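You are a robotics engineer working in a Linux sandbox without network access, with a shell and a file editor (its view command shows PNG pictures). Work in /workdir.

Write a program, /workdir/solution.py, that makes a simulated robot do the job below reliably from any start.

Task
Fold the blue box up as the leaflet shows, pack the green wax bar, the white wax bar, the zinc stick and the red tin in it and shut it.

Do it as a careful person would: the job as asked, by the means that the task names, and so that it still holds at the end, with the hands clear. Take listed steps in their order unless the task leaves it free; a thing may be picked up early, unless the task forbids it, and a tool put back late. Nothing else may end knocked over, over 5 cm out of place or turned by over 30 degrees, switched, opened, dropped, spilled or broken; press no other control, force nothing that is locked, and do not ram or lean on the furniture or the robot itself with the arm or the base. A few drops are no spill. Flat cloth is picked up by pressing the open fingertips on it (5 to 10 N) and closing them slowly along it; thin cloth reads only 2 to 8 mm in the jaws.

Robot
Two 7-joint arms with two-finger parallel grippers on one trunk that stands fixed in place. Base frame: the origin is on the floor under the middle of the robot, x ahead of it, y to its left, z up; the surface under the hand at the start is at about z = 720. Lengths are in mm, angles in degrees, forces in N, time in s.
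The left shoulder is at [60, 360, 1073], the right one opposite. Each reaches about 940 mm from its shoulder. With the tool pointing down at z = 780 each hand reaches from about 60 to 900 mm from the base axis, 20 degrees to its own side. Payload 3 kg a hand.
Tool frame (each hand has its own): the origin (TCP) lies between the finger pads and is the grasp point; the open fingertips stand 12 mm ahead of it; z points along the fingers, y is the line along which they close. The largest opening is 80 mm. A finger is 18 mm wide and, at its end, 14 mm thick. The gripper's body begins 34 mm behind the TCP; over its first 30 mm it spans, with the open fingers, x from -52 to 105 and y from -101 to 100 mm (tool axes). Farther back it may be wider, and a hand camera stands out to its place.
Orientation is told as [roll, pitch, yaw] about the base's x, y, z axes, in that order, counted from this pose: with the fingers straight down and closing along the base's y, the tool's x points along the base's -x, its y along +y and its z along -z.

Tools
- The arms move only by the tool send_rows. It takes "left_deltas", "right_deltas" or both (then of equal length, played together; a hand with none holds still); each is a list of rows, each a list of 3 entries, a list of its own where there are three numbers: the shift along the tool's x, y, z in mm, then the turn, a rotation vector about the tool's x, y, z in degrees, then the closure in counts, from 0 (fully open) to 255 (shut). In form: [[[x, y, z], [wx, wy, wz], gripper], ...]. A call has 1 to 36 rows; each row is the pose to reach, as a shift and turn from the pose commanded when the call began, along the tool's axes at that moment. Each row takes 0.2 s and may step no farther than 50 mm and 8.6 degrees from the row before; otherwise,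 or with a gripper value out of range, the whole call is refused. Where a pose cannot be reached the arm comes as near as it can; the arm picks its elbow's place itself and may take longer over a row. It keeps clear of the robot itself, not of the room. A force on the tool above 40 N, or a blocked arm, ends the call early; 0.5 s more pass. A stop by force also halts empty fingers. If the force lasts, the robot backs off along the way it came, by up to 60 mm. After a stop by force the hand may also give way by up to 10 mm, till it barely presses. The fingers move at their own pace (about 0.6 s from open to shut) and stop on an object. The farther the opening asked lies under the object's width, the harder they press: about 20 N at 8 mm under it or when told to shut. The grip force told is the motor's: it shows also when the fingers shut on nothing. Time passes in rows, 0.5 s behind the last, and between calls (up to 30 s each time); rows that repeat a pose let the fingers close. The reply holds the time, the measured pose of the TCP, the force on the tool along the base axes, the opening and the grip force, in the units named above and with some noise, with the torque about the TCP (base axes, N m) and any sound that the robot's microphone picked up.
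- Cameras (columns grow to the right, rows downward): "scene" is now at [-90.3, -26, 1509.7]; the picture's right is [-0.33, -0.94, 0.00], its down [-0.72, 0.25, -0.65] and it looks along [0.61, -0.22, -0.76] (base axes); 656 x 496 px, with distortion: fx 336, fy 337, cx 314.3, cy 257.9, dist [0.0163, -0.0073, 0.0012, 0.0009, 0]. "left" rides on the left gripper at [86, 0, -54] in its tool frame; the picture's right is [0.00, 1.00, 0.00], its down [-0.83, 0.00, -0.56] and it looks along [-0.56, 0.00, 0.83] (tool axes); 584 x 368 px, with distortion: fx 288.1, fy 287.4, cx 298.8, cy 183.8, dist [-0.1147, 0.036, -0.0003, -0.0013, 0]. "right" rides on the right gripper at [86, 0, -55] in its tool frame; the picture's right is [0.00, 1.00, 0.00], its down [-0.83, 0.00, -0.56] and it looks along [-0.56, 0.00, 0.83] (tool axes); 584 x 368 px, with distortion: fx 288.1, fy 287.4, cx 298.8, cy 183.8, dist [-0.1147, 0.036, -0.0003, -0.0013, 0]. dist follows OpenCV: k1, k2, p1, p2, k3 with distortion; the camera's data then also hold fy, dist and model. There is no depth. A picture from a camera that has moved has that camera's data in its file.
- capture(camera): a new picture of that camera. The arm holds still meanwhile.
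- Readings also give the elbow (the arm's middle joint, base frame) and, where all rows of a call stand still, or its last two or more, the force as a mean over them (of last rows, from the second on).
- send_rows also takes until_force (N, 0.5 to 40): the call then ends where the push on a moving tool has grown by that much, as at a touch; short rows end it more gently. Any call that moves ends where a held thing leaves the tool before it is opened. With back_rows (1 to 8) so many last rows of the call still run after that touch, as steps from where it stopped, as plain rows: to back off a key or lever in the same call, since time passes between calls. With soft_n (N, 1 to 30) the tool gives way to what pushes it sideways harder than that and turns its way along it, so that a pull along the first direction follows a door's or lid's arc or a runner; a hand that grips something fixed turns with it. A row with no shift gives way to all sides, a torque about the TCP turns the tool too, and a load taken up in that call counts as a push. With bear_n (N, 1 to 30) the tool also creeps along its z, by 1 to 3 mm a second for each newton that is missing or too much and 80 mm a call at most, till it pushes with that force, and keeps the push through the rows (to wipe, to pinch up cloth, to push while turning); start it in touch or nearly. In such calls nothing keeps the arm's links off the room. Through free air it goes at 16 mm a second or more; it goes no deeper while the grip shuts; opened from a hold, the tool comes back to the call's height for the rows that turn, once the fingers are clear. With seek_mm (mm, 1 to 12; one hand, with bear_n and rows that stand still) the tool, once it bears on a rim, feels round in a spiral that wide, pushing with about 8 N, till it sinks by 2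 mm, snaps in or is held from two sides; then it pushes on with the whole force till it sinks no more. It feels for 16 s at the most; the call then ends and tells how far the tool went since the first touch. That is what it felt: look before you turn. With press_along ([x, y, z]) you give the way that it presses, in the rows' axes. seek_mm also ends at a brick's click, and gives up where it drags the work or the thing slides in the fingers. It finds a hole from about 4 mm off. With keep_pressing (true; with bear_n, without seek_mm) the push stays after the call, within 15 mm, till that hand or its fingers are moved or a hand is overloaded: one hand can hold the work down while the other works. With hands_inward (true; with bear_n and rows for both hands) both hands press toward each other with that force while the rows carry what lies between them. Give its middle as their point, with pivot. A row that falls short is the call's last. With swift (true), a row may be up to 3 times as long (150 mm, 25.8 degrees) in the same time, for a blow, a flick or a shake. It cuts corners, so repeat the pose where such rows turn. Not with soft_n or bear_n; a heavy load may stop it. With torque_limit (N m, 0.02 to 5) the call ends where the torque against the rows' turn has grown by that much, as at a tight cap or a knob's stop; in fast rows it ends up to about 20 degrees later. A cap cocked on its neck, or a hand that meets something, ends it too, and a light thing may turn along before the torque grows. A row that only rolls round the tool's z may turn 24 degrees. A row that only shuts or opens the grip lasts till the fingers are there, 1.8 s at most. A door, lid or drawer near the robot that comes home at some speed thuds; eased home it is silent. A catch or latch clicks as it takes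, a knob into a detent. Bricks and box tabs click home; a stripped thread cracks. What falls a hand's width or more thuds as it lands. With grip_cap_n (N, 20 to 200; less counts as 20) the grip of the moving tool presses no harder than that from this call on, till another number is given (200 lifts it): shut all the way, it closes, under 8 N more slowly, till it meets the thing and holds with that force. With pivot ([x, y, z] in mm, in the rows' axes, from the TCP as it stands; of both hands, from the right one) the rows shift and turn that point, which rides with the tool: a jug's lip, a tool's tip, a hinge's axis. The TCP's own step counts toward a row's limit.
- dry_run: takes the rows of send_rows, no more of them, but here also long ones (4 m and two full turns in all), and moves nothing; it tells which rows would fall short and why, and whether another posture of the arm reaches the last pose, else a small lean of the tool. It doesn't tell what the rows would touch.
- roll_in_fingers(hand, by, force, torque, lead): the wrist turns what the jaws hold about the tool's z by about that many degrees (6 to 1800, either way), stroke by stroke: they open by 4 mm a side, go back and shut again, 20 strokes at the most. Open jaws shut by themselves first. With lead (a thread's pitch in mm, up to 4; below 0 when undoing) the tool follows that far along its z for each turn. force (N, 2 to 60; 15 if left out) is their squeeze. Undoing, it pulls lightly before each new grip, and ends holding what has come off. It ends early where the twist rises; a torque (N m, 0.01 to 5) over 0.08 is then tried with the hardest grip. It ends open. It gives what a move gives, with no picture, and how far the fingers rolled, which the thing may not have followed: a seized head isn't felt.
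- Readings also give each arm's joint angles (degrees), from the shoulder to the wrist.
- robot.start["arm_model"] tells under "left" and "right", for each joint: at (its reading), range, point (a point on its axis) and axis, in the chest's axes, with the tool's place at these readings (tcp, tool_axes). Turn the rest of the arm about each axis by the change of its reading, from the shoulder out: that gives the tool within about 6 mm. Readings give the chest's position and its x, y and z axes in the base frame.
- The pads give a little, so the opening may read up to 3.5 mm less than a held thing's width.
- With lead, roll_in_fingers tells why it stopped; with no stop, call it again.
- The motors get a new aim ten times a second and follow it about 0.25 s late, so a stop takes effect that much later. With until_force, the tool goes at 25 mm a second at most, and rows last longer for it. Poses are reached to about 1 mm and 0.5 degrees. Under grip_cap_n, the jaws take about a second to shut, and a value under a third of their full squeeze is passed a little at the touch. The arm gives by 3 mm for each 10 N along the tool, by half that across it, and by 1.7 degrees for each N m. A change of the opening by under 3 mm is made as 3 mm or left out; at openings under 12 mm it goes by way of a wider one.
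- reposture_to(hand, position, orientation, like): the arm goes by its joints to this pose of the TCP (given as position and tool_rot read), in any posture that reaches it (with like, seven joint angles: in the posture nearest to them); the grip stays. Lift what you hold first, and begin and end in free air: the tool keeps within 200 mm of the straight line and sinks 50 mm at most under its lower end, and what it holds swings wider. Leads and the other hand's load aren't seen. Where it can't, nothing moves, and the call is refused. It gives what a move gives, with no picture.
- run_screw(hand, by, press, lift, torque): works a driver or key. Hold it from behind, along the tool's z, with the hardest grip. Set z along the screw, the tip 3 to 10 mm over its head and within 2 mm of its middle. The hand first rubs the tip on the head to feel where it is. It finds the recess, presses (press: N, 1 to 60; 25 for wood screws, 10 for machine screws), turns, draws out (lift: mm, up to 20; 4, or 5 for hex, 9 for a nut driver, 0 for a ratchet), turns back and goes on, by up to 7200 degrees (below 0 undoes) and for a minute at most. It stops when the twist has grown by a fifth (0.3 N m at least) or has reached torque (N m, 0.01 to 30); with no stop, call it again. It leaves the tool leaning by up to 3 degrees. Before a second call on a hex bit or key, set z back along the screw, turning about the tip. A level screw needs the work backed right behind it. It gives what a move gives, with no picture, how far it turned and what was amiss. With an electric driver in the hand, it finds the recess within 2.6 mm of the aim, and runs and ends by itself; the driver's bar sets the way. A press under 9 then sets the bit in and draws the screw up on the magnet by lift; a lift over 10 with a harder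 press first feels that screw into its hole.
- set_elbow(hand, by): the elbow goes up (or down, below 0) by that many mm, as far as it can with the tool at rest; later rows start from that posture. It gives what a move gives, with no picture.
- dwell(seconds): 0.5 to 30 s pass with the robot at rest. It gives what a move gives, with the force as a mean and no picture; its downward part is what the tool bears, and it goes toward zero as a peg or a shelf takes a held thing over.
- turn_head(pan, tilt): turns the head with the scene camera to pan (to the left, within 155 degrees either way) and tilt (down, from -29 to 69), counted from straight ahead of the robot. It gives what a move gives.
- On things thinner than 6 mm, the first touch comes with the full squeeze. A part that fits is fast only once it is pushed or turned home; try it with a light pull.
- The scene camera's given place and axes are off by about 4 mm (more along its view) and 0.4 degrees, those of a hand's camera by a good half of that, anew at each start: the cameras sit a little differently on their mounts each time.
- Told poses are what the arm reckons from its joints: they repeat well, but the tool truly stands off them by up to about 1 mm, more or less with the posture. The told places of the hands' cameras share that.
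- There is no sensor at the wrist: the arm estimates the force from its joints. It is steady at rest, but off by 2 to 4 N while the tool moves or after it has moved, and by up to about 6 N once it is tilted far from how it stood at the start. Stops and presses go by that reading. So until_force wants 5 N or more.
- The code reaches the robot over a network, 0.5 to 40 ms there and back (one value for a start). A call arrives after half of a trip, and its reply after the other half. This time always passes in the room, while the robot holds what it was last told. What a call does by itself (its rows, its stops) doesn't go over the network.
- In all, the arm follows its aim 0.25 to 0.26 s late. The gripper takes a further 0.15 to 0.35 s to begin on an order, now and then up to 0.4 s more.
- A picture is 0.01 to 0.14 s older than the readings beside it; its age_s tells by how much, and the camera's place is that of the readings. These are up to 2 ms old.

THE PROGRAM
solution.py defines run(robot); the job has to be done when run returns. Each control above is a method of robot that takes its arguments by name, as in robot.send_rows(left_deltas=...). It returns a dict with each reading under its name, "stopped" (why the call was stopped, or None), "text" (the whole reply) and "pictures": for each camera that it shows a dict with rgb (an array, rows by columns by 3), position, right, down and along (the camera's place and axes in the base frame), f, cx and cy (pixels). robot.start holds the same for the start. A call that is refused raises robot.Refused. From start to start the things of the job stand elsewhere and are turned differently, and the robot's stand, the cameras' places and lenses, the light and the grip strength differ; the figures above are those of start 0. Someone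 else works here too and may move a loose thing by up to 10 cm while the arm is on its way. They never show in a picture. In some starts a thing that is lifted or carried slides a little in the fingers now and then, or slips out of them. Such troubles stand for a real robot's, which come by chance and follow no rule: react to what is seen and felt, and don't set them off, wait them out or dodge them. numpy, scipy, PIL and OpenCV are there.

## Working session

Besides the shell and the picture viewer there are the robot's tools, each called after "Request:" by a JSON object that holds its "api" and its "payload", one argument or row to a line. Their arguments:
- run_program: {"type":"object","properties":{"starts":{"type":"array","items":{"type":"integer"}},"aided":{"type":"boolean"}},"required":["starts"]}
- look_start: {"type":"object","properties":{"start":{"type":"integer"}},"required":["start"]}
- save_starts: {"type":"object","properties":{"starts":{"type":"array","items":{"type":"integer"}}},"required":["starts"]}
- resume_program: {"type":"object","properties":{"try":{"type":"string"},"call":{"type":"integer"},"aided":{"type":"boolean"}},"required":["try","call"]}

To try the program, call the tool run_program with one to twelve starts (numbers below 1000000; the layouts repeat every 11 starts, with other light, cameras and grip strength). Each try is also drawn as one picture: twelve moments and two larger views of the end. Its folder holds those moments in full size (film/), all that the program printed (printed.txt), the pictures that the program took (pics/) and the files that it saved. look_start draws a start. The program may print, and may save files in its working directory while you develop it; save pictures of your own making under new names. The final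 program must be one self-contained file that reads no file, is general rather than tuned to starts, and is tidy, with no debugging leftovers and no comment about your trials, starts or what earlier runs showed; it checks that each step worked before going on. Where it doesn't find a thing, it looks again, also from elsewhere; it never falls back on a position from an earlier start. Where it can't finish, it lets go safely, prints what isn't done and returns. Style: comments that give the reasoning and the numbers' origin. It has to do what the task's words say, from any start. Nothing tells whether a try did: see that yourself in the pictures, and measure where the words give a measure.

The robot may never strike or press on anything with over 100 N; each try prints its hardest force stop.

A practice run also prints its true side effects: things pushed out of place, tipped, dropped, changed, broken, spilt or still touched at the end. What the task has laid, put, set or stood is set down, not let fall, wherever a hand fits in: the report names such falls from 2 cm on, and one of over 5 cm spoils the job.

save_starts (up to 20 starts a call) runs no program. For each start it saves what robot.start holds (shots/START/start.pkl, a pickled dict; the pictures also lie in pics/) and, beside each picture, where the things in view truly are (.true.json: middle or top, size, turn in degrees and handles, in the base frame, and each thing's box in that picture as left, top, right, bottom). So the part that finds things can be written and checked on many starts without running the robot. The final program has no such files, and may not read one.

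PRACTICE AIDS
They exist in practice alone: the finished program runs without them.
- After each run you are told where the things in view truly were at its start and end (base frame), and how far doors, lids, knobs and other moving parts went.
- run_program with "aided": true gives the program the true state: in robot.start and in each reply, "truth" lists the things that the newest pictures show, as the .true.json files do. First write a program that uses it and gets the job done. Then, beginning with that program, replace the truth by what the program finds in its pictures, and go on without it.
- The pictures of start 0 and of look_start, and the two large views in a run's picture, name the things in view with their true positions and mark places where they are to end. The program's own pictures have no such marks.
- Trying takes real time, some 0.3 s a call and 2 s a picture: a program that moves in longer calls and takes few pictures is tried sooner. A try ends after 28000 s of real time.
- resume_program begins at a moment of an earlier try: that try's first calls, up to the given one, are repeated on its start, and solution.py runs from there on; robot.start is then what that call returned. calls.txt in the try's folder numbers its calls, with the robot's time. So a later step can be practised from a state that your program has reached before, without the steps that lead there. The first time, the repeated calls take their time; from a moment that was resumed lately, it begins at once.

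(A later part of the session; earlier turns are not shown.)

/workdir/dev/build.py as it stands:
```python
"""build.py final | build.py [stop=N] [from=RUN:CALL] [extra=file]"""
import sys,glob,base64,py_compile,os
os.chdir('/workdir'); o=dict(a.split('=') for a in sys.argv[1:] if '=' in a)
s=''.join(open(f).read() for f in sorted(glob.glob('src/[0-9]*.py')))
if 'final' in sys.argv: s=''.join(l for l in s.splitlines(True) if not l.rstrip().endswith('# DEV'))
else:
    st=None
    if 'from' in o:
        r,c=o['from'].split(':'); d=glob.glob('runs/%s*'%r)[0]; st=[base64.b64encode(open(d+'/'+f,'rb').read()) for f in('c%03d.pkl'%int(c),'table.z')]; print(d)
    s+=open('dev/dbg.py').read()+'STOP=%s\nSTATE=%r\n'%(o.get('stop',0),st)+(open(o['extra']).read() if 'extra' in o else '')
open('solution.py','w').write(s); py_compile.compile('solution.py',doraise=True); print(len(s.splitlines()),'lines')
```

View /tmp/a.png

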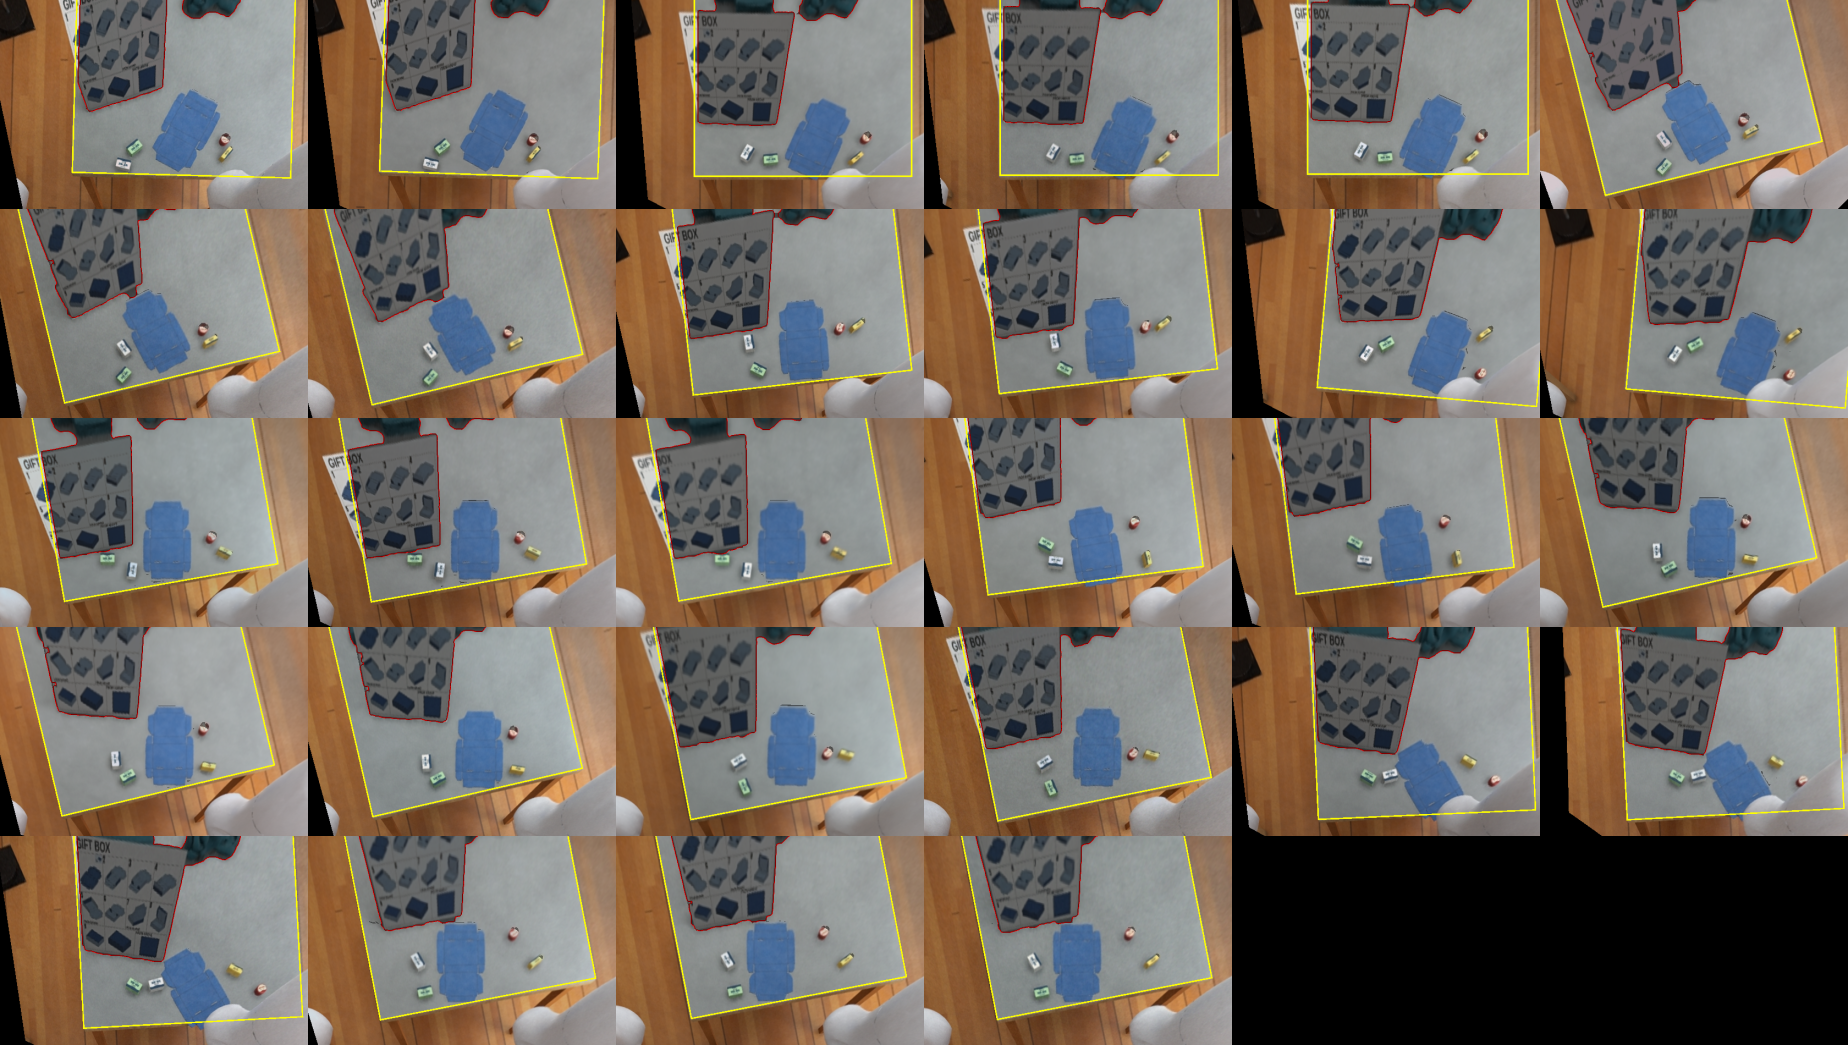

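```bash
cd /workdir && python3 dev/build.py final && awk 'length>100' solution.py | wc -l && grep -c DEV solution.py; cp solution.py dev/final_113.py; cp -r src dev/src_113
```

```text
1696 lines
0
0
```

Request:
{"api": "run_program", "payload": {
  "starts": [242,243,244,245,246,247,248,249,250,251,252]
}}

```text
start 242: the program ran to its end; ended at 1807 s after 936 calls; force stops 8, the hardest at 57 N; side effects: none; picture: runs/113_start242/film.png
truly, at the start (base frame, mm): blue box middle [682.0, -387.0, 721.0], turned 61.0 degrees; green wax bar middle [535.0, -80.0, 732.0], turned 129.0 degrees; blue box inside top [680.0, -386.0, 723.0], turned 61.0 degrees; white wax bar middle [445.0, -22.0, 732.0], turned 76.0 degrees; zinc stick middle [496.0, -570.0, 733.0], turned -40.0 degrees; red tin middle [574.0, -564.0, 731.0], turned 84.0 degrees; blue box right lid wing middle [577.0, -215.0, 721.0], turned to 0.0 degrees (shut 90.0, open 0.0); blue box lid flap middle [461.0, -267.0, 721.0], turned to 0.0 degrees (shut 90.0, open 0.0); blue box lid middle [531.0, -305.0, 721.0], turned to 0.0 degrees (shut 90.0, open 0.0); blue box right back ear middle [658.0, -248.0, 721.0], turned to 0.0 degrees (shut 90.0, open 0.0); blue box back wall middle [604.0, -345.0, 721.0], turned to -0.0 degrees (shut 90.0, open 0.0); blue box left lid wing middle [480.0, -393.0, 721.0], turned to 0.0 degrees (shut 90.0, open 0.0); blue box left back ear middle [551.0, -443.0, 721.0], turned to 0.0 degrees (shut 90.0, open 0.0); blue box right side middle [735.0, -290.0, 721.0], turned to 0.0 degrees (shut 90.0, open 0.0); leaflet middle [893.0, -3.0, 853.0], turned -72.0 degrees; blue box left side middle [629.0, -485.0, 721.0], turned to 0.0 degrees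 (shut 90.0, open 0.0)
truly, at the end (base frame, mm): blue box middle [547.0, -209.0, 721.0], turned -168.0 degrees; green wax bar middle [599.0, -186.0, 735.0], turned 101.0 degrees; blue box inside top [547.0, -210.0, 723.0], turned -168.0 degrees; white wax bar middle [492.0, -208.0, 735.0], turned 101.0 degrees; blue box lid middle [548.0, -216.0, 760.0], turned to 93.6 degrees (shut 90.0, open 0.0); blue box left back ear middle [628.0, -259.0, 741.0], turned to 89.3 degrees (shut 90.0, open 0.0); blue box back wall middle [561.0, -277.0, 741.0], turned to 86.8 degrees (shut 90.0, open 0.0); blue box left lid wing middle [632.0, -196.0, 746.0], turned to 92.8 degrees (shut 90.0, open 0.0); blue box left side middle [637.0, -190.0, 741.0], turned to 89.0 degrees (shut 90.0, open 0.0); blue box wall top middle [533.0, -144.0, 761.0], turned to 87.7 degrees (shut 90.0, open 0.0); blue box right back ear middle [492.0, -287.0, 741.0], turned to 89.2 degrees (shut 90.0, open 0.0); blue box lid flap middle [535.0, -152.0, 744.0], turned to 85.6 degrees (shut 90.0, open 0.0); blue box inner wall middle [534.0, -148.0, 742.0], turned to 91.2 degrees (shut 90.0, open 0.0); blue box left front ear middle [600.0, -130.0, 741.0], turned to 89.5 degrees (shut 90.0, open 0.0); blue box right lid wing middle [463.0, -231.0, 746.0], turned to 89.9 degrees (shut 90.0, open 0.0); blue box front wall middle [533.0, -141.0, 741.0], turned to 89.2 degrees (shut 90.0, open 0.0)
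truly, parts that move: blue box right lid wing turns from 90 (shut) to 0 (open) degrees: 0 at the start, 0 to 155.5 on the way, 89.9 at the end; blue box lid flap turns from 90 (shut) to 0 (open) degrees: 0 at the start, 0 to 99.2 on the way, 85.6 at the end; blue box lid turns from 90 (shut) to 0 (open) degrees: 0 at the start, -0.4 to 93.6 on the way, 93.6 at the end; blue box right back ear turns from 90 (shut) to 0 (open) degrees: 0 at the start, -26.8 to 154 on the way, 89.2 at the end; blue box back wall turns from 90 (shut) to 0 (open) degrees: -0 at the start, -0.5 to 90.7 on the way, 86.8 at the end; blue box left lid wing turns from 90 (shut) to 0 (open) degrees: 0 at the start, 0 to 157.3 on the way, 92.8 at the end; blue box left back ear turns from 90 (shut) to 0 (open) degrees: 0 at the start, -28.5 to 156.2 on the way, 89.3 at the end; blue box right side turns from 90 (shut) to 0 (open) degrees: 0 at the start, 0 to 147.1 on the way, 89 at the end
Getting the right side folded up: stopped in row 1 (right hand): the force on the tool passed its limit at 40 N (the readings are from after the stop); the commanded pose is now the measured one
Getting the right side folded up: stopped in row 1 (right hand): the force on the tool passed its limit at 44 N (the readings are from after the stop); the commanded pose is now the measured one
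Getting the right side folded up: stopped in row 1 (right hand): the force on the tool passed its limit at 57 N (the readings are from after the stop); the commanded pose is now the measured one
Getting the front wall rolled over and locked: stopped in row 1 (left hand): the force on the tool passed its limit at 41 N (the readings are from after the stop); the commanded pose is now the measured one
Getting the front wall rolled over and locked: stopped in row 1 (left hand): the force on the tool passed its limit at 56 N (the readings are from after the stop); the commanded pose is now the measured one
Getting the right lid wing folded up: stopped in row 2 (right hand): the force on the tool passed its limit at 48 N (the readings are from after the stop); the commanded pose is now the measured one
Getting the right lid wing folded up: stopped in row 8 (right hand): the force on the tool passed its limit at 54 N (the readings are from after the stop); the commanded pose is now the measured one
Getting the right lid wing folded up: stopped in row 6 (right hand): the force on the tool passed its limit at 43 N (the readings are from after the stop); the commanded pose is now the measured one
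The box is folded, packed and shut.

start 243: the program ran to its end; ended at 1430 s after 749 calls; force stops 0; side effects: none; picture: runs/113_start243/film.png
truly, at the start (base frame, mm): blue box middle [540.0, -422.0, 721.0], turned -114.0 degrees; green wax bar middle [469.0, -183.0, 732.0], turned 96.0 degrees; blue box inside top [541.0, -422.0, 723.0], turned -114.0 degrees; white wax bar middle [499.0, -59.0, 732.0], turned -29.0 degrees; zinc stick middle [477.0, -639.0, 733.0], turned 130.0 degrees; red tin middle [586.0, -694.0, 731.0], turned -2.0 degrees; blue box right front ear middle [412.0, -486.0, 721.0], turned to 0.0 degrees (shut 90.0, open 0.0); blue box right side middle [494.0, -523.0, 721.0], turned to 0.0 degrees (shut 90.0, open 0.0); blue box front wall middle [458.0, -386.0, 721.0], turned to -0.0 degrees (shut 90.0, open 0.0); blue box wall top middle [438.0, -376.0, 721.0], turned to -0.0 degrees (shut 90.0, open 0.0); blue box inner wall middle [417.0, -367.0, 721.0], turned to 0.0 degrees (shut 90.0, open 0.0); leaflet middle [766.0, -4.0, 853.0], turned -91.0 degrees; blue box right back ear middle [575.0, -559.0, 721.0], turned to 0.0 degrees (shut 90.0, open 0.0); blue box back wall middle [621.0, -458.0, 721.0], turned to -0.0 degrees (shut 90.0, open 0.0); blue box right lid wing middle [658.0, -586.0, 721.0], turned to 0.0 degrees (shut 90.0, open 0.0); blue box left front ear middle [503.0, -284.0, 721.0], turned to 0.0 degrees (shut 90.0, open 0.0)
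truly, at the end (base frame, mm): blue box middle [512.0, -230.0, 721.0], turned -171.0 degrees; blue box inside top [512.0, -232.0, 723.0], turned -171.0 degrees; white wax bar middle [457.0, -227.0, 735.0], turned -81.0 degrees; blue box lid middle [513.0, -237.0, 760.0], turned to 93.7 degrees (shut 90.0, open 0.0); blue box left back ear middle [591.0, -285.0, 741.0], turned to 89.2 degrees (shut 90.0, open 0.0); blue box back wall middle [523.0, -300.0, 741.0], turned to 86.8 degrees (shut 90.0, open 0.0); blue box left lid wing middle [598.0, -222.0, 746.0], turned to 93.7 degrees (shut 90.0, open 0.0); blue box left side middle [602.0, -216.0, 741.0], turned to 89.8 degrees (shut 90.0, open 0.0); blue box wall top middle [502.0, -165.0, 761.0], turned to 88.5 degrees (shut 90.0, open 0.0); blue box lid flap middle [503.0, -173.0, 744.0], turned to 85.6 degrees (shut 90.0, open 0.0); blue box inner wall middle [502.0, -169.0, 742.0], turned to 90.5 degrees (shut 90.0, open 0.0); blue box left front ear middle [568.0, -155.0, 741.0], turned to 89.5 degrees (shut 90.0, open 0.0); blue box right lid wing middle [426.0, -249.0, 746.0], turned to 87.2 degrees (shut 90.0, open 0.0); blue box front wall middle [501.0, -162.0, 741.0], turned to 89.2 degrees (shut 90.0, open 0.0); blue box right side middle [421.0, -245.0, 741.0], turned to 89.0 degrees (shut 90.0, open 0.0); leaflet middle [766.0, -4.0, 853.0], turned -91.0 degrees
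truly, parts that move: blue box right front ear turns from 90 (shut) to 0 (open) degrees: 0 at the start, -23.9 to 151.6 on the way, 89.5 at the end; blue box right side turns from 90 (shut) to 0 (open) degrees: 0 at the start, 0 to 146.4 on the way, 89 at the end; blue box front wall turns from 90 (shut) to 0 (open) degrees: -0 at the start, -0.1 to 91.6 on the way, 89.2 at the end; blue box wall top turns from 90 (shut) to 0 (open) degrees: -0 at the start, -0 to 98.6 on the way, 88.5 at the end; blue box inner wall turns from 90 (shut) to 0 (open) degrees: 0 at the start, -0.6 to 105.3 on the way, 90.5 at the end; blue box right back ear turns from 90 (shut) to 0 (open) degrees: 0 at the start, -24.4 to 157.2 on the way, 89.2 at the end; blue box back wall turns from 90 (shut) to 0 (open) degrees: -0 at the start, -0.5 to 90.8 on the way, 86.8 at the end; blue box right lid wing turns from 90 (shut) to 0 (open) degrees: 0 at the start, 0 to 147.1 on the way, 87.2 at the end
Getting the white wax bar out of the way: the jaws did not get the white wax bar
The box is folded, packed and shut.

start 244: the program ran to its end; ended at 1439 s after 745 calls; force stops 1, the hardest at 40 N; side effects: none; picture: runs/113_start244/film.png
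truly, at the start (base frame, mm): blue box middle [616.0, -222.0, 721.0], turned -62.0 degrees; green wax bar middle [422.0, -23.0, 732.0], turned 138.0 degrees; blue box inside top [617.0, -222.0, 723.0], turned -62.0 degrees; white wax bar middle [563.0, -27.0, 732.0], turned 36.0 degrees; zinc stick middle [600.0, -482.0, 733.0], turned -62.0 degrees; red tin middle [665.0, -444.0, 731.0], turned 94.0 degrees; blue box inner wall middle [497.0, -285.0, 721.0], turned to 0.0 degrees (shut 90.0, open 0.0); blue box right front ear middle [588.0, -363.0, 721.0], turned to 0.0 degrees (shut 90.0, open 0.0); blue box wall top middle [517.0, -275.0, 721.0], turned to -0.0 degrees (shut 90.0, open 0.0); blue box front wall middle [537.0, -264.0, 721.0], turned to -0.0 degrees (shut 90.0, open 0.0); blue box right side middle [668.0, -321.0, 721.0], turned to 0.0 degrees (shut 90.0, open 0.0); blue box left side middle [564.0, -124.0, 721.0], turned to 0.0 degrees (shut 90.0, open 0.0); blue box left front ear middle [484.0, -167.0, 721.0], turned to 0.0 degrees (shut 90.0, open 0.0); blue box left back ear middle [641.0, -83.0, 721.0], turned to 0.0 degrees (shut 90.0, open 0.0); blue box left lid wing middle [722.0, -51.0, 721.0], turned to 0.0 degrees (shut 90.0, open 0.0); blue box right back ear middle [745.0, -279.0, 721.0], turned to 0.0 degrees (shut 90.0, open 0.0)
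truly, at the end (base frame, mm): blue box middle [530.0, -205.0, 721.0], turned -164.0 degrees; green wax bar middle [580.0, -180.0, 735.0], turned 106.0 degrees; blue box inside top [531.0, -207.0, 723.0], turned -164.0 degrees; white wax bar middle [476.0, -211.0, 735.0], turned 106.0 degrees; red tin middle [527.0, -195.0, 734.0], turned 123.0 degrees; blue box lid middle [532.0, -212.0, 760.0], turned to 93.7 degrees (shut 90.0, open 0.0); blue box left back ear middle [615.0, -249.0, 741.0], turned to 89.2 degrees (shut 90.0, open 0.0); blue box back wall middle [550.0, -273.0, 741.0], turned to 86.8 degrees (shut 90.0, open 0.0); blue box left lid wing middle [614.0, -186.0, 745.0], turned to 93.4 degrees (shut 90.0, open 0.0); blue box left side middle [618.0, -180.0, 741.0], turned to 89.7 degrees (shut 90.0, open 0.0); blue box wall top middle [512.0, -142.0, 761.0], turned to 88.0 degrees (shut 90.0, open 0.0); blue box right back ear middle [482.0, -288.0, 741.0], turned to 89.2 degrees (shut 90.0, open 0.0); blue box lid flap middle [514.0, -150.0, 744.0], turned to 85.5 degrees (shut 90.0, open 0.0); blue box inner wall middle [513.0, -146.0, 742.0], turned to 90.9 degrees (shut 90.0, open 0.0); blue box left front ear middle [576.0, -123.0, 741.0], turned to 89.5 degrees (shut 90.0, open 0.0); blue box right lid wing middle [448.0, -235.0, 745.0], turned to 88.9 degrees (shut 90.0, open 0.0)
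truly, parts that move: blue box inner wall turns from 90 (shut) to 0 (open) degrees: 0 at the start, -0.6 to 105.8 on the way, 90.9 at the end; blue box right front ear turns from 90 (shut) to 0 (open) degrees: 0 at the start, -25.6 to 150.8 on the way, 89.5 at the end; blue box wall top turns from 90 (shut) to 0 (open) degrees: -0 at the start, -0 to 98.6 on the way, 88 at the end; blue box front wall turns from 90 (shut) to 0 (open) degrees: -0 at the start, -0.1 to 91.5 on the way, 89.2 at the end; blue box right side turns from 90 (shut) to 0 (open) degrees: 0 at the start, 0 to 147 on the way, 89.1 at the end; blue box left side turns from 90 (shut) to 0 (open) degrees: 0 at the start, 0 to 154.1 on the way, 89.7 at the end; blue box left front ear turns from 90 (shut) to 0 (open) degrees: 0 at the start, -50.1 to 152 on the way, 89.5 at the end; blue box left back ear turns from 90 (shut) to 0 (open) degrees: 0 at the start, -50.7 to 158 on the way, 89.2 at the end
Getting the left side folded up: stopped in row 1 (right hand): the force on the tool passed its limit at 40 N (the readings are from after the stop); the commanded pose is now the measured one
The box is folded, packed and shut.

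start 245: the program ran to its end; ended at 1268 s after 672 calls; force stops 0; side effects: none; picture: runs/113_start245/film.png
truly, at the start (base frame, mm): blue box middle [572.0, -365.0, 721.0], turned -85.0 degrees; green wax bar middle [458.0, -117.0, 732.0], turned 63.0 degrees; blue box inside top [574.0, -365.0, 723.0], turned -85.0 degrees; white wax bar middle [601.0, -67.0, 732.0], turned 10.0 degrees; zinc stick middle [697.0, -638.0, 733.0], turned 127.0 degrees; red tin middle [679.0, -547.0, 731.0], turned -15.0 degrees; leaflet middle [765.0, 62.0, 853.0], turned -80.0 degrees; blue box right front ear middle [492.0, -483.0, 721.0], turned to 0.0 degrees (shut 90.0, open 0.0); blue box inner wall middle [439.0, -376.0, 721.0], turned to 0.0 degrees (shut 90.0, open 0.0); blue box wall top middle [461.0, -374.0, 721.0], turned to -0.0 degrees (shut 90.0, open 0.0); blue box front wall middle [484.0, -372.0, 721.0], turned to -0.0 degrees (shut 90.0, open 0.0); blue box left back ear middle [651.0, -247.0, 721.0], turned to 0.0 degrees (shut 90.0, open 0.0); blue box right side middle [582.0, -476.0, 721.0], turned to 0.0 degrees (shut 90.0, open 0.0); blue box left lid wing middle [738.0, -249.0, 721.0], turned to 0.0 degrees (shut 90.0, open 0.0); blue box left side middle [563.0, -254.0, 721.0], turned to 0.0 degrees (shut 90.0, open 0.0); blue box left front ear middle [473.0, -262.0, 721.0], turned to 0.0 degrees (shut 90.0, open 0.0)
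truly, at the end (base frame, mm): blue box middle [533.0, -225.0, 721.0], turned -165.0 degrees; blue box inside top [533.0, -226.0, 723.0], turned -165.0 degrees; white wax bar middle [477.0, -229.0, 735.0], turned -75.0 degrees; blue box lid middle [535.0, -232.0, 760.0], turned to 93.7 degrees (shut 90.0, open 0.0); blue box left back ear middle [617.0, -270.0, 741.0], turned to 89.2 degrees (shut 90.0, open 0.0); blue box back wall middle [552.0, -292.0, 741.0], turned to 86.8 degrees (shut 90.0, open 0.0); blue box left lid wing middle [617.0, -206.0, 745.0], turned to 94.2 degrees (shut 90.0, open 0.0); blue box left side middle [621.0, -200.0, 741.0], turned to 89.6 degrees (shut 90.0, open 0.0); blue box wall top middle [515.0, -161.0, 761.0], turned to 88.4 degrees (shut 90.0, open 0.0); blue box lid flap middle [518.0, -169.0, 744.0], turned to 85.6 degrees (shut 90.0, open 0.0); blue box inner wall middle [516.0, -165.0, 742.0], turned to 90.6 degrees (shut 90.0, open 0.0); blue box right lid wing middle [450.0, -253.0, 745.0], turned to 89.7 degrees (shut 90.0, open 0.0); blue box front wall middle [515.0, -158.0, 741.0], turned to 89.2 degrees (shut 90.0, open 0.0); blue box right side middle [444.0, -249.0, 741.0], turned to 89.1 degrees (shut 90.0, open 0.0); leaflet middle [765.0, 62.0, 853.0], turned -80.0 degrees
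truly, parts that move: blue box right front ear turns from 90 (shut) to 0 (open) degrees: 0 at the start, -23.4 to 149.7 on the way, 89.5 at the end; blue box inner wall turns from 90 (shut) to 0 (open) degrees: 0 at the start, -0.4 to 107.1 on the way, 90.6 at the end; blue box wall top turns from 90 (shut) to 0 (open) degrees: -0 at the start, -0 to 98.5 on the way, 88.4 at the end; blue box front wall turns from 90 (shut) to 0 (open) degrees: -0 at the start, -0.1 to 90.9 on the way, 89.2 at the end; blue box left back ear turns from 90 (shut) to 0 (open) degrees: 0 at the start, -34.8 to 156.8 on the way, 89.2 at the end; blue box right side turns from 90 (shut) to 0 (open) degrees: 0 at the start, 0 to 146.2 on the way, 89.1 at the end; blue box left lid wing turns from 90 (shut) to 0 (open) degrees: 0 at the start, 0 to 159.2 on the way, 94.2 at the end; blue box left side turns from 90 (shut) to 0 (open) degrees: 0 at the start, 0 to 149.8 on the way, 89.6 at the end
Getting the white wax bar out of the way: the jaws did not get the white wax bar
The box is folded, packed and shut.

start 246: the program ran to its end; ended at 1607 s after 834 calls; force stops 3, the hardest at 44 N; side effects: none; picture: runs/113_start246/film.png
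truly, at the start (base frame, mm): blue box middle [501.0, -463.0, 721.0], turned -111.0 degrees; green wax bar middle [592.0, -187.0, 732.0], turned 119.0 degrees; blue box inside top [503.0, -464.0, 723.0], turned -111.0 degrees; white wax bar middle [540.0, -80.0, 732.0], turned 147.0 degrees; zinc stick middle [641.0, -709.0, 733.0], turned -55.0 degrees; red tin middle [435.0, -691.0, 731.0], turned 151.0 degrees; blue box right front ear middle [378.0, -535.0, 721.0], turned to 0.0 degrees (shut 90.0, open 0.0); blue box right side middle [461.0, -567.0, 721.0], turned to 0.0 degrees (shut 90.0, open 0.0); blue box front wall middle [418.0, -432.0, 721.0], turned to -0.0 degrees (shut 90.0, open 0.0); blue box wall top middle [397.0, -424.0, 721.0], turned to -0.0 degrees (shut 90.0, open 0.0); blue box inner wall middle [376.0, -416.0, 721.0], turned to 0.0 degrees (shut 90.0, open 0.0); blue box right back ear middle [544.0, -598.0, 721.0], turned to 0.0 degrees (shut 90.0, open 0.0); blue box back wall middle [584.0, -495.0, 721.0], turned to -0.0 degrees (shut 90.0, open 0.0); blue box left front ear middle [456.0, -328.0, 721.0], turned to 0.0 degrees (shut 90.0, open 0.0); blue box left side middle [541.0, -359.0, 721.0], turned to 0.0 degrees (shut 90.0, open 0.0); blue box right lid wing middle [628.0, -620.0, 721.0], turned to 0.0 degrees (shut 90.0, open 0.0)
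truly, at the end (base frame, mm): blue box middle [543.0, -189.0, 721.0], turned -175.0 degrees; green wax bar middle [597.0, -174.0, 735.0], turned 95.0 degrees; blue box inside top [543.0, -191.0, 723.0], turned -175.0 degrees; white wax bar middle [488.0, -184.0, 735.0], turned 95.0 degrees; blue box lid middle [544.0, -196.0, 759.0], turned to 94.1 degrees (shut 90.0, open 0.0); blue box left back ear middle [618.0, -248.0, 741.0], turned to 89.2 degrees (shut 90.0, open 0.0); blue box back wall middle [549.0, -259.0, 741.0], turned to 86.8 degrees (shut 90.0, open 0.0); blue box left lid wing middle [629.0, -186.0, 745.0], turned to 93.8 degrees (shut 90.0, open 0.0); blue box left side middle [634.0, -181.0, 741.0], turned to 89.4 degrees (shut 90.0, open 0.0); blue box wall top middle [537.0, -123.0, 761.0], turned to 87.6 degrees (shut 90.0, open 0.0); blue box lid flap middle [538.0, -132.0, 743.0], turned to 85.2 degrees (shut 90.0, open 0.0); blue box inner wall middle [537.0, -127.0, 742.0], turned to 91.4 degrees (shut 90.0, open 0.0); blue box left front ear middle [604.0, -117.0, 741.0], turned to 89.5 degrees (shut 90.0, open 0.0); blue box right lid wing middle [457.0, -202.0, 745.0], turned to 89.9 degrees (shut 90.0, open 0.0); blue box front wall middle [536.0, -120.0, 741.0], turned to 89.2 degrees (shut 90.0, open 0.0); blue box right side middle [452.0, -198.0, 741.0], turned to 89.7 degrees (shut 90.0, open 0.0)
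truly, parts that move: blue box right front ear turns from 90 (shut) to 0 (open) degrees: 0 at the start, -31.1 to 149.2 on the way, 89.5 at the end; blue box right side turns from 90 (shut) to 0 (open) degrees: 0 at the start, 0 to 149 on the way, 89.7 at the end; blue box front wall turns from 90 (shut) to 0 (open) degrees: -0 at the start, -0.1 to 91 on the way, 89.2 at the end; blue box wall top turns from 90 (shut) to 0 (open) degrees: -0 at the start, -0 to 97.2 on the way, 87.6 at the end; blue box inner wall turns from 90 (shut) to 0 (open) degrees: 0 at the start, 0 to 107.7 on the way, 91.4 at the end; blue box right back ear turns from 90 (shut) to 0 (open) degrees: 0 at the start, -31.8 to 158 on the way, 89.2 at the end; blue box back wall turns from 90 (shut) to 0 (open) degrees: -0 at the start, -0.5 to 90.8 on the way, 86.8 at the end; blue box left front ear turns from 90 (shut) to 0 (open) degrees: 0 at the start, -36.3 to 150.2 on the way, 89.5 at the end
Getting the left lid wing folded up: stopped in row 6 (right hand): the force on the tool passed its limit at 40 N (the readings are from after the stop); the commanded pose is now the measured one
Getting the left lid wing folded up: stopped in row 8 (right hand): the force on the tool passed its limit at 42 N (the readings are from after the stop); the commanded pose is now the measured one
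Getting the left lid wing folded up: stopped in row 1 (right hand): the force on the tool passed its limit at 44 N (the readings are from after the stop); the commanded pose is now the measured one
The box is folded, packed and shut.

start 247: the program ran to its end; ended at 1278 s after 665 calls; force stops 0; side effects: none; picture: runs/113_start247/film.png
truly, at the start (base frame, mm): blue box middle [623.0, -259.0, 721.0], turned -90.0 degrees; green wax bar middle [567.0, 66.0, 732.0], turned 90.0 degrees; blue box inside top [624.0, -259.0, 723.0], turned -90.0 degrees; white wax bar middle [502.0, -65.0, 732.0], turned 173.0 degrees; zinc stick middle [599.0, -562.0, 733.0], turned -116.0 degrees; red tin middle [683.0, -492.0, 731.0], turned -135.0 degrees; leaflet middle [710.0, 154.0, 853.0], turned -79.0 degrees; blue box right front ear middle [533.0, -370.0, 721.0], turned to 0.0 degrees (shut 90.0, open 0.0); blue box inner wall middle [489.0, -259.0, 721.0], turned to 0.0 degrees (shut 90.0, open 0.0); blue box wall top middle [511.0, -259.0, 721.0], turned to -0.0 degrees (shut 90.0, open 0.0); blue box front wall middle [534.0, -259.0, 721.0], turned to -0.0 degrees (shut 90.0, open 0.0); blue box left front ear middle [533.0, -148.0, 721.0], turned to 0.0 degrees (shut 90.0, open 0.0); blue box right side middle [623.0, -370.0, 721.0], turned to 0.0 degrees (shut 90.0, open 0.0); blue box left side middle [623.0, -148.0, 721.0], turned to 0.0 degrees (shut 90.0, open 0.0); blue box right back ear middle [711.0, -370.0, 721.0], turned to 0.0 degrees (shut 90.0, open 0.0); blue box left back ear middle [711.0, -148.0, 721.0], turned to 0.0 degrees (shut 90.0, open 0.0)
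truly, at the end (base frame, mm): blue box middle [547.0, -228.0, 721.0], turned -169.0 degrees; green wax bar middle [599.0, -206.0, 735.0], turned 100.0 degrees; blue box inside top [548.0, -230.0, 723.0], turned -169.0 degrees; white wax bar middle [491.0, -227.0, 735.0], turned 101.0 degrees; red tin middle [544.0, -217.0, 734.0], turned -107.0 degrees; blue box lid middle [549.0, -235.0, 759.0], turned to 94.1 degrees (shut 90.0, open 0.0); blue box left back ear middle [627.0, -279.0, 741.0], turned to 91.0 degrees (shut 90.0, open 0.0); blue box back wall middle [561.0, -297.0, 741.0], turned to 87.0 degrees (shut 90.0, open 0.0); blue box left lid wing middle [633.0, -217.0, 745.0], turned to 94.7 degrees (shut 90.0, open 0.0); blue box left side middle [637.0, -211.0, 741.0], turned to 90.8 degrees (shut 90.0, open 0.0); blue box wall top middle [535.0, -163.0, 761.0], turned to 88.0 degrees (shut 90.0, open 0.0); blue box right back ear middle [492.0, -306.0, 741.0], turned to 90.5 degrees (shut 90.0, open 0.0); blue box lid flap middle [536.0, -171.0, 743.0], turned to 85.3 degrees (shut 90.0, open 0.0); blue box inner wall middle [536.0, -167.0, 742.0], turned to 90.9 degrees (shut 90.0, open 0.0); blue box left front ear middle [601.0, -151.0, 741.0], turned to 89.5 degrees (shut 90.0, open 0.0); blue box front wall middle [534.0, -160.0, 741.0], turned to 89.2 degrees (shut 90.0, open 0.0)
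truly, parts that move: blue box right front ear turns from 90 (shut) to 0 (open) degrees: 0 at the start, -35.8 to 149 on the way, 89.5 at the end; blue box inner wall turns from 90 (shut) to 0 (open) degrees: 0 at the start, 0 to 105.8 on the way, 90.9 at the end; blue box wall top turns from 90 (shut) to 0 (open) degrees: -0 at the start, -0 to 98.4 on the way, 88 at the end; blue box front wall turns from 90 (shut) to 0 (open) degrees: -0 at the start, -0.1 to 91.7 on the way, 89.2 at the end; blue box left front ear turns from 90 (shut) to 0 (open) degrees: 0 at the start, -59.5 to 154.8 on the way, 89.5 at the end; blue box right side turns from 90 (shut) to 0 (open) degrees: 0 at the start, 0 to 150.1 on the way, 89.8 at the end; blue box left side turns from 90 (shut) to 0 (open) degrees: 0 at the start, 0 to 156.9 on the way, 90.8 at the end; blue box right back ear turns from 90 (shut) to 0 (open) degrees: 0 at the start, -36.4 to 156.6 on the way, 90.5 at the end
The box is folded, packed and shut.

start 248: the program ran to its end; ended at 1292 s after 679 calls; force stops 0; side effects: none; picture: runs/113_start248/film.png
truly, at the start (base frame, mm): blue box middle [588.0, -295.0, 721.0], turned -81.0 degrees; green wax bar middle [639.0, -18.0, 732.0], turned -118.0 degrees; blue box inside top [589.0, -295.0, 723.0], turned -81.0 degrees; white wax bar middle [547.0, -70.0, 732.0], turned -98.0 degrees; zinc stick middle [562.0, -560.0, 733.0], turned -168.0 degrees; red tin middle [759.0, -494.0, 731.0], turned -66.0 degrees; blue box right front ear middle [516.0, -419.0, 721.0], turned to 0.0 degrees (shut 90.0, open 0.0); blue box left back ear middle [657.0, -172.0, 721.0], turned to 0.0 degrees (shut 90.0, open 0.0); blue box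 left side middle [570.0, -185.0, 721.0], turned to 0.0 degrees (shut 90.0, open 0.0); blue box right side middle [605.0, -405.0, 721.0], turned to 0.0 degrees (shut 90.0, open 0.0); blue box inner wall middle [455.0, -316.0, 721.0], turned to -0.0 degrees (shut 90.0, open 0.0); blue box wall top middle [477.0, -313.0, 721.0], turned to -0.0 degrees (shut 90.0, open 0.0); blue box front wall middle [500.0, -309.0, 721.0], turned to -0.0 degrees (shut 90.0, open 0.0); blue box left lid wing middle [744.0, -167.0, 721.0], turned to 0.0 degrees (shut 90.0, open 0.0); blue box left front ear middle [482.0, -200.0, 721.0], turned to 0.0 degrees (shut 90.0, open 0.0); leaflet middle [939.0, 126.0, 853.0], turned -78.0 degrees
truly, at the end (base frame, mm): blue box middle [567.0, -185.0, 721.0], turned -170.0 degrees; green wax bar middle [620.0, -165.0, 735.0], turned -81.0 degrees; blue box inside top [567.0, -187.0, 723.0], turned -170.0 degrees; white wax bar middle [511.0, -183.0, 735.0], turned -80.0 degrees; red tin middle [566.0, -174.0, 734.0], turned -35.0 degrees; blue box lid middle [568.0, -192.0, 760.0], turned to 93.6 degrees (shut 90.0, open 0.0); blue box left back ear middle [646.0, -239.0, 741.0], turned to 89.3 degrees (shut 90.0, open 0.0); blue box back wall middle [579.0, -254.0, 741.0], turned to 87.0 degrees (shut 90.0, open 0.0); blue box left lid wing middle [652.0, -176.0, 745.0], turned to 94.8 degrees (shut 90.0, open 0.0); blue box left side middle [657.0, -170.0, 741.0], turned to 90.0 degrees (shut 90.0, open 0.0); blue box wall top middle [556.0, -120.0, 761.0], turned to 87.2 degrees (shut 90.0, open 0.0); blue box right back ear middle [509.0, -262.0, 741.0], turned to 89.2 degrees (shut 90.0, open 0.0); blue box lid flap middle [557.0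, -128.0, 744.0], turned to 85.7 degrees (shut 90.0, open 0.0); blue box inner wall middle [557.0, -124.0, 742.0], turned to 91.7 degrees (shut 90.0, open 0.0); blue box left front ear middle [622.0, -109.0, 741.0], turned to 89.5 degrees (shut 90.0, open 0.0); blue box right lid wing middle [482.0, -204.0, 745.0], turned to 89.8 degrees (shut 90.0, open 0.0)
truly, parts that move: blue box right front ear turns from 90 (shut) to 0 (open) degrees: 0 at the start, -27.8 to 149.7 on the way, 89.5 at the end; blue box left back ear turns from 90 (shut) to 0 (open) degrees: 0 at the start, -51.5 to 159.8 on the way, 89.3 at the end; blue box left side turns from 90 (shut) to 0 (open) degrees: 0 at the start, 0 to 154.4 on the way, 90 at the end; blue box right side turns from 90 (shut) to 0 (open) degrees: 0 at the start, 0 to 147.9 on the way, 89.1 at the end; blue box inner wall turns from 90 (shut) to 0 (open) degrees: -0 at the start, -0.1 to 112.1 on the way, 91.7 at the end; blue box wall top turns from 90 (shut) to 0 (open) degrees: -0 at the start, -0 to 98.4 on the way, 87.2 at the end; blue box front wall turns from 90 (shut) to 0 (open) degrees: -0 at the start, -0.1 to 91.6 on the way, 89.2 at the end; blue box left lid wing turns from 90 (shut) to 0 (open) degrees: 0 at the start, 0 to 160.3 on the way, 94.8 at the end
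Getting the zinc stick out of the way: the jaws did not get the zinc stick
The box is folded, packed and shut.

start 249: the program ran to its end; ended at 1334 s after 704 calls; force stops 0; side effects: none; picture: runs/113_start249/film.png
truly, at the start (base frame, mm): blue box middle [628.0, -283.0, 721.0], turned -91.0 degrees; green wax bar middle [508.0, -56.0, 732.0], turned -62.0 degrees; blue box inside top [629.0, -283.0, 723.0], turned -91.0 degrees; white wax bar middle [599.0, 6.0, 732.0], turned 4.0 degrees; zinc stick middle [561.0, -484.0, 733.0], turned 80.0 degrees; red tin middle [762.0, -463.0, 731.0], turned 30.0 degrees; blue box right front ear middle [536.0, -393.0, 721.0], turned to 0.0 degrees (shut 90.0, open 0.0); blue box inner wall middle [494.0, -281.0, 721.0], turned to 0.0 degrees (shut 90.0, open 0.0); blue box left front ear middle [540.0, -171.0, 721.0], turned to 0.0 degrees (shut 90.0, open 0.0); blue box wall top middle [516.0, -281.0, 721.0], turned to -0.0 degrees (shut 90.0, open 0.0); blue box left side middle [630.0, -172.0, 721.0], turned to 0.0 degrees (shut 90.0, open 0.0); blue box front wall middle [539.0, -282.0, 721.0], turned to -0.0 degrees (shut 90.0, open 0.0); blue box right side middle [626.0, -394.0, 721.0], turned to 0.0 degrees (shut 90.0, open 0.0); blue box left back ear middle [718.0, -174.0, 721.0], turned to 0.0 degrees (shut 90.0, open 0.0); blue box right back ear middle [714.0, -396.0, 721.0], turned to 0.0 degrees (shut 90.0, open 0.0); blue box left lid wing middle [804.0, -185.0, 721.0], turned to 0.0 degrees (shut 90.0, open 0.0)
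truly, at the end (base frame, mm): blue box middle [553.0, -200.0, 721.0], turned -166.0 degrees; green wax bar middle [604.0, -177.0, 735.0], turned -77.0 degrees; blue box inside top [553.0, -202.0, 723.0], turned -166.0 degrees; white wax bar middle [497.0, -203.0, 735.0], turned -75.0 degrees; red tin middle [551.0, -188.0, 734.0], turned 62.0 degrees; blue box lid middle [555.0, -207.0, 760.0], turned to 93.5 degrees (shut 90.0, open 0.0); blue box left back ear middle [636.0, -247.0, 741.0], turned to 89.3 degrees (shut 90.0, open 0.0); blue box back wall middle [570.0, -268.0, 741.0], turned to 87.1 degrees (shut 90.0, open 0.0); blue box left lid wing middle [637.0, -184.0, 745.0], turned to 94.5 degrees (shut 90.0, open 0.0); blue box left side middle [642.0, -178.0, 741.0], turned to 90.3 degrees (shut 90.0, open 0.0); blue box wall top middle [537.0, -136.0, 761.0], turned to 88.0 degrees (shut 90.0, open 0.0); blue box right back ear middle [501.0, -281.0, 741.0], turned to 89.2 degrees (shut 90.0, open 0.0); blue box lid flap middle [539.0, -144.0, 744.0], turned to 85.9 degrees (shut 90.0, open 0.0); blue box inner wall middle [538.0, -140.0, 742.0], turned to 90.9 degrees (shut 90.0, open 0.0); blue box left front ear middle [602.0, -120.0, 741.0], turned to 89.5 degrees (shut 90.0, open 0.0); blue box right lid wing middle [470.0, -226.0, 745.0], turned to 89.9 degrees (shut 90.0, open 0.0)
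truly, parts that move: blue box right front ear turns from 90 (shut) to 0 (open) degrees: 0 at the start, -26.8 to 148.2 on the way, 89.5 at the end; blue box inner wall turns from 90 (shut) to 0 (open) degrees: 0 at the start, 0 to 108.5 on the way, 90.9 at the end; blue box left front ear turns from 90 (shut) to 0 (open) degrees: 0 at the start, -64.7 to 152.5 on the way, 89.5 at the end; blue box wall top turns from 90 (shut) to 0 (open) degrees: -0 at the start, -0 to 98.5 on the way, 88 at the end; blue box left side turns from 90 (shut) to 0 (open) degrees: 0 at the start, 0 to 158.5 on the way, 90.3 at the end; blue box front wall turns from 90 (shut) to 0 (open) degrees: -0 at the start, -0.1 to 91.6 on the way, 89.2 at the end; blue box right side turns from 90 (shut) to 0 (open) degrees: 0 at the start, 0 to 147.4 on the way, 89.1 at the end; blue box left back ear turns from 90 (shut) to 0 (open) degrees: 0 at the start, -65.1 to 160.1 on the way, 89.3 at the end
Getting the zinc stick packed: the fingers met something beside the zinc stick
The box is folded, packed and shut.

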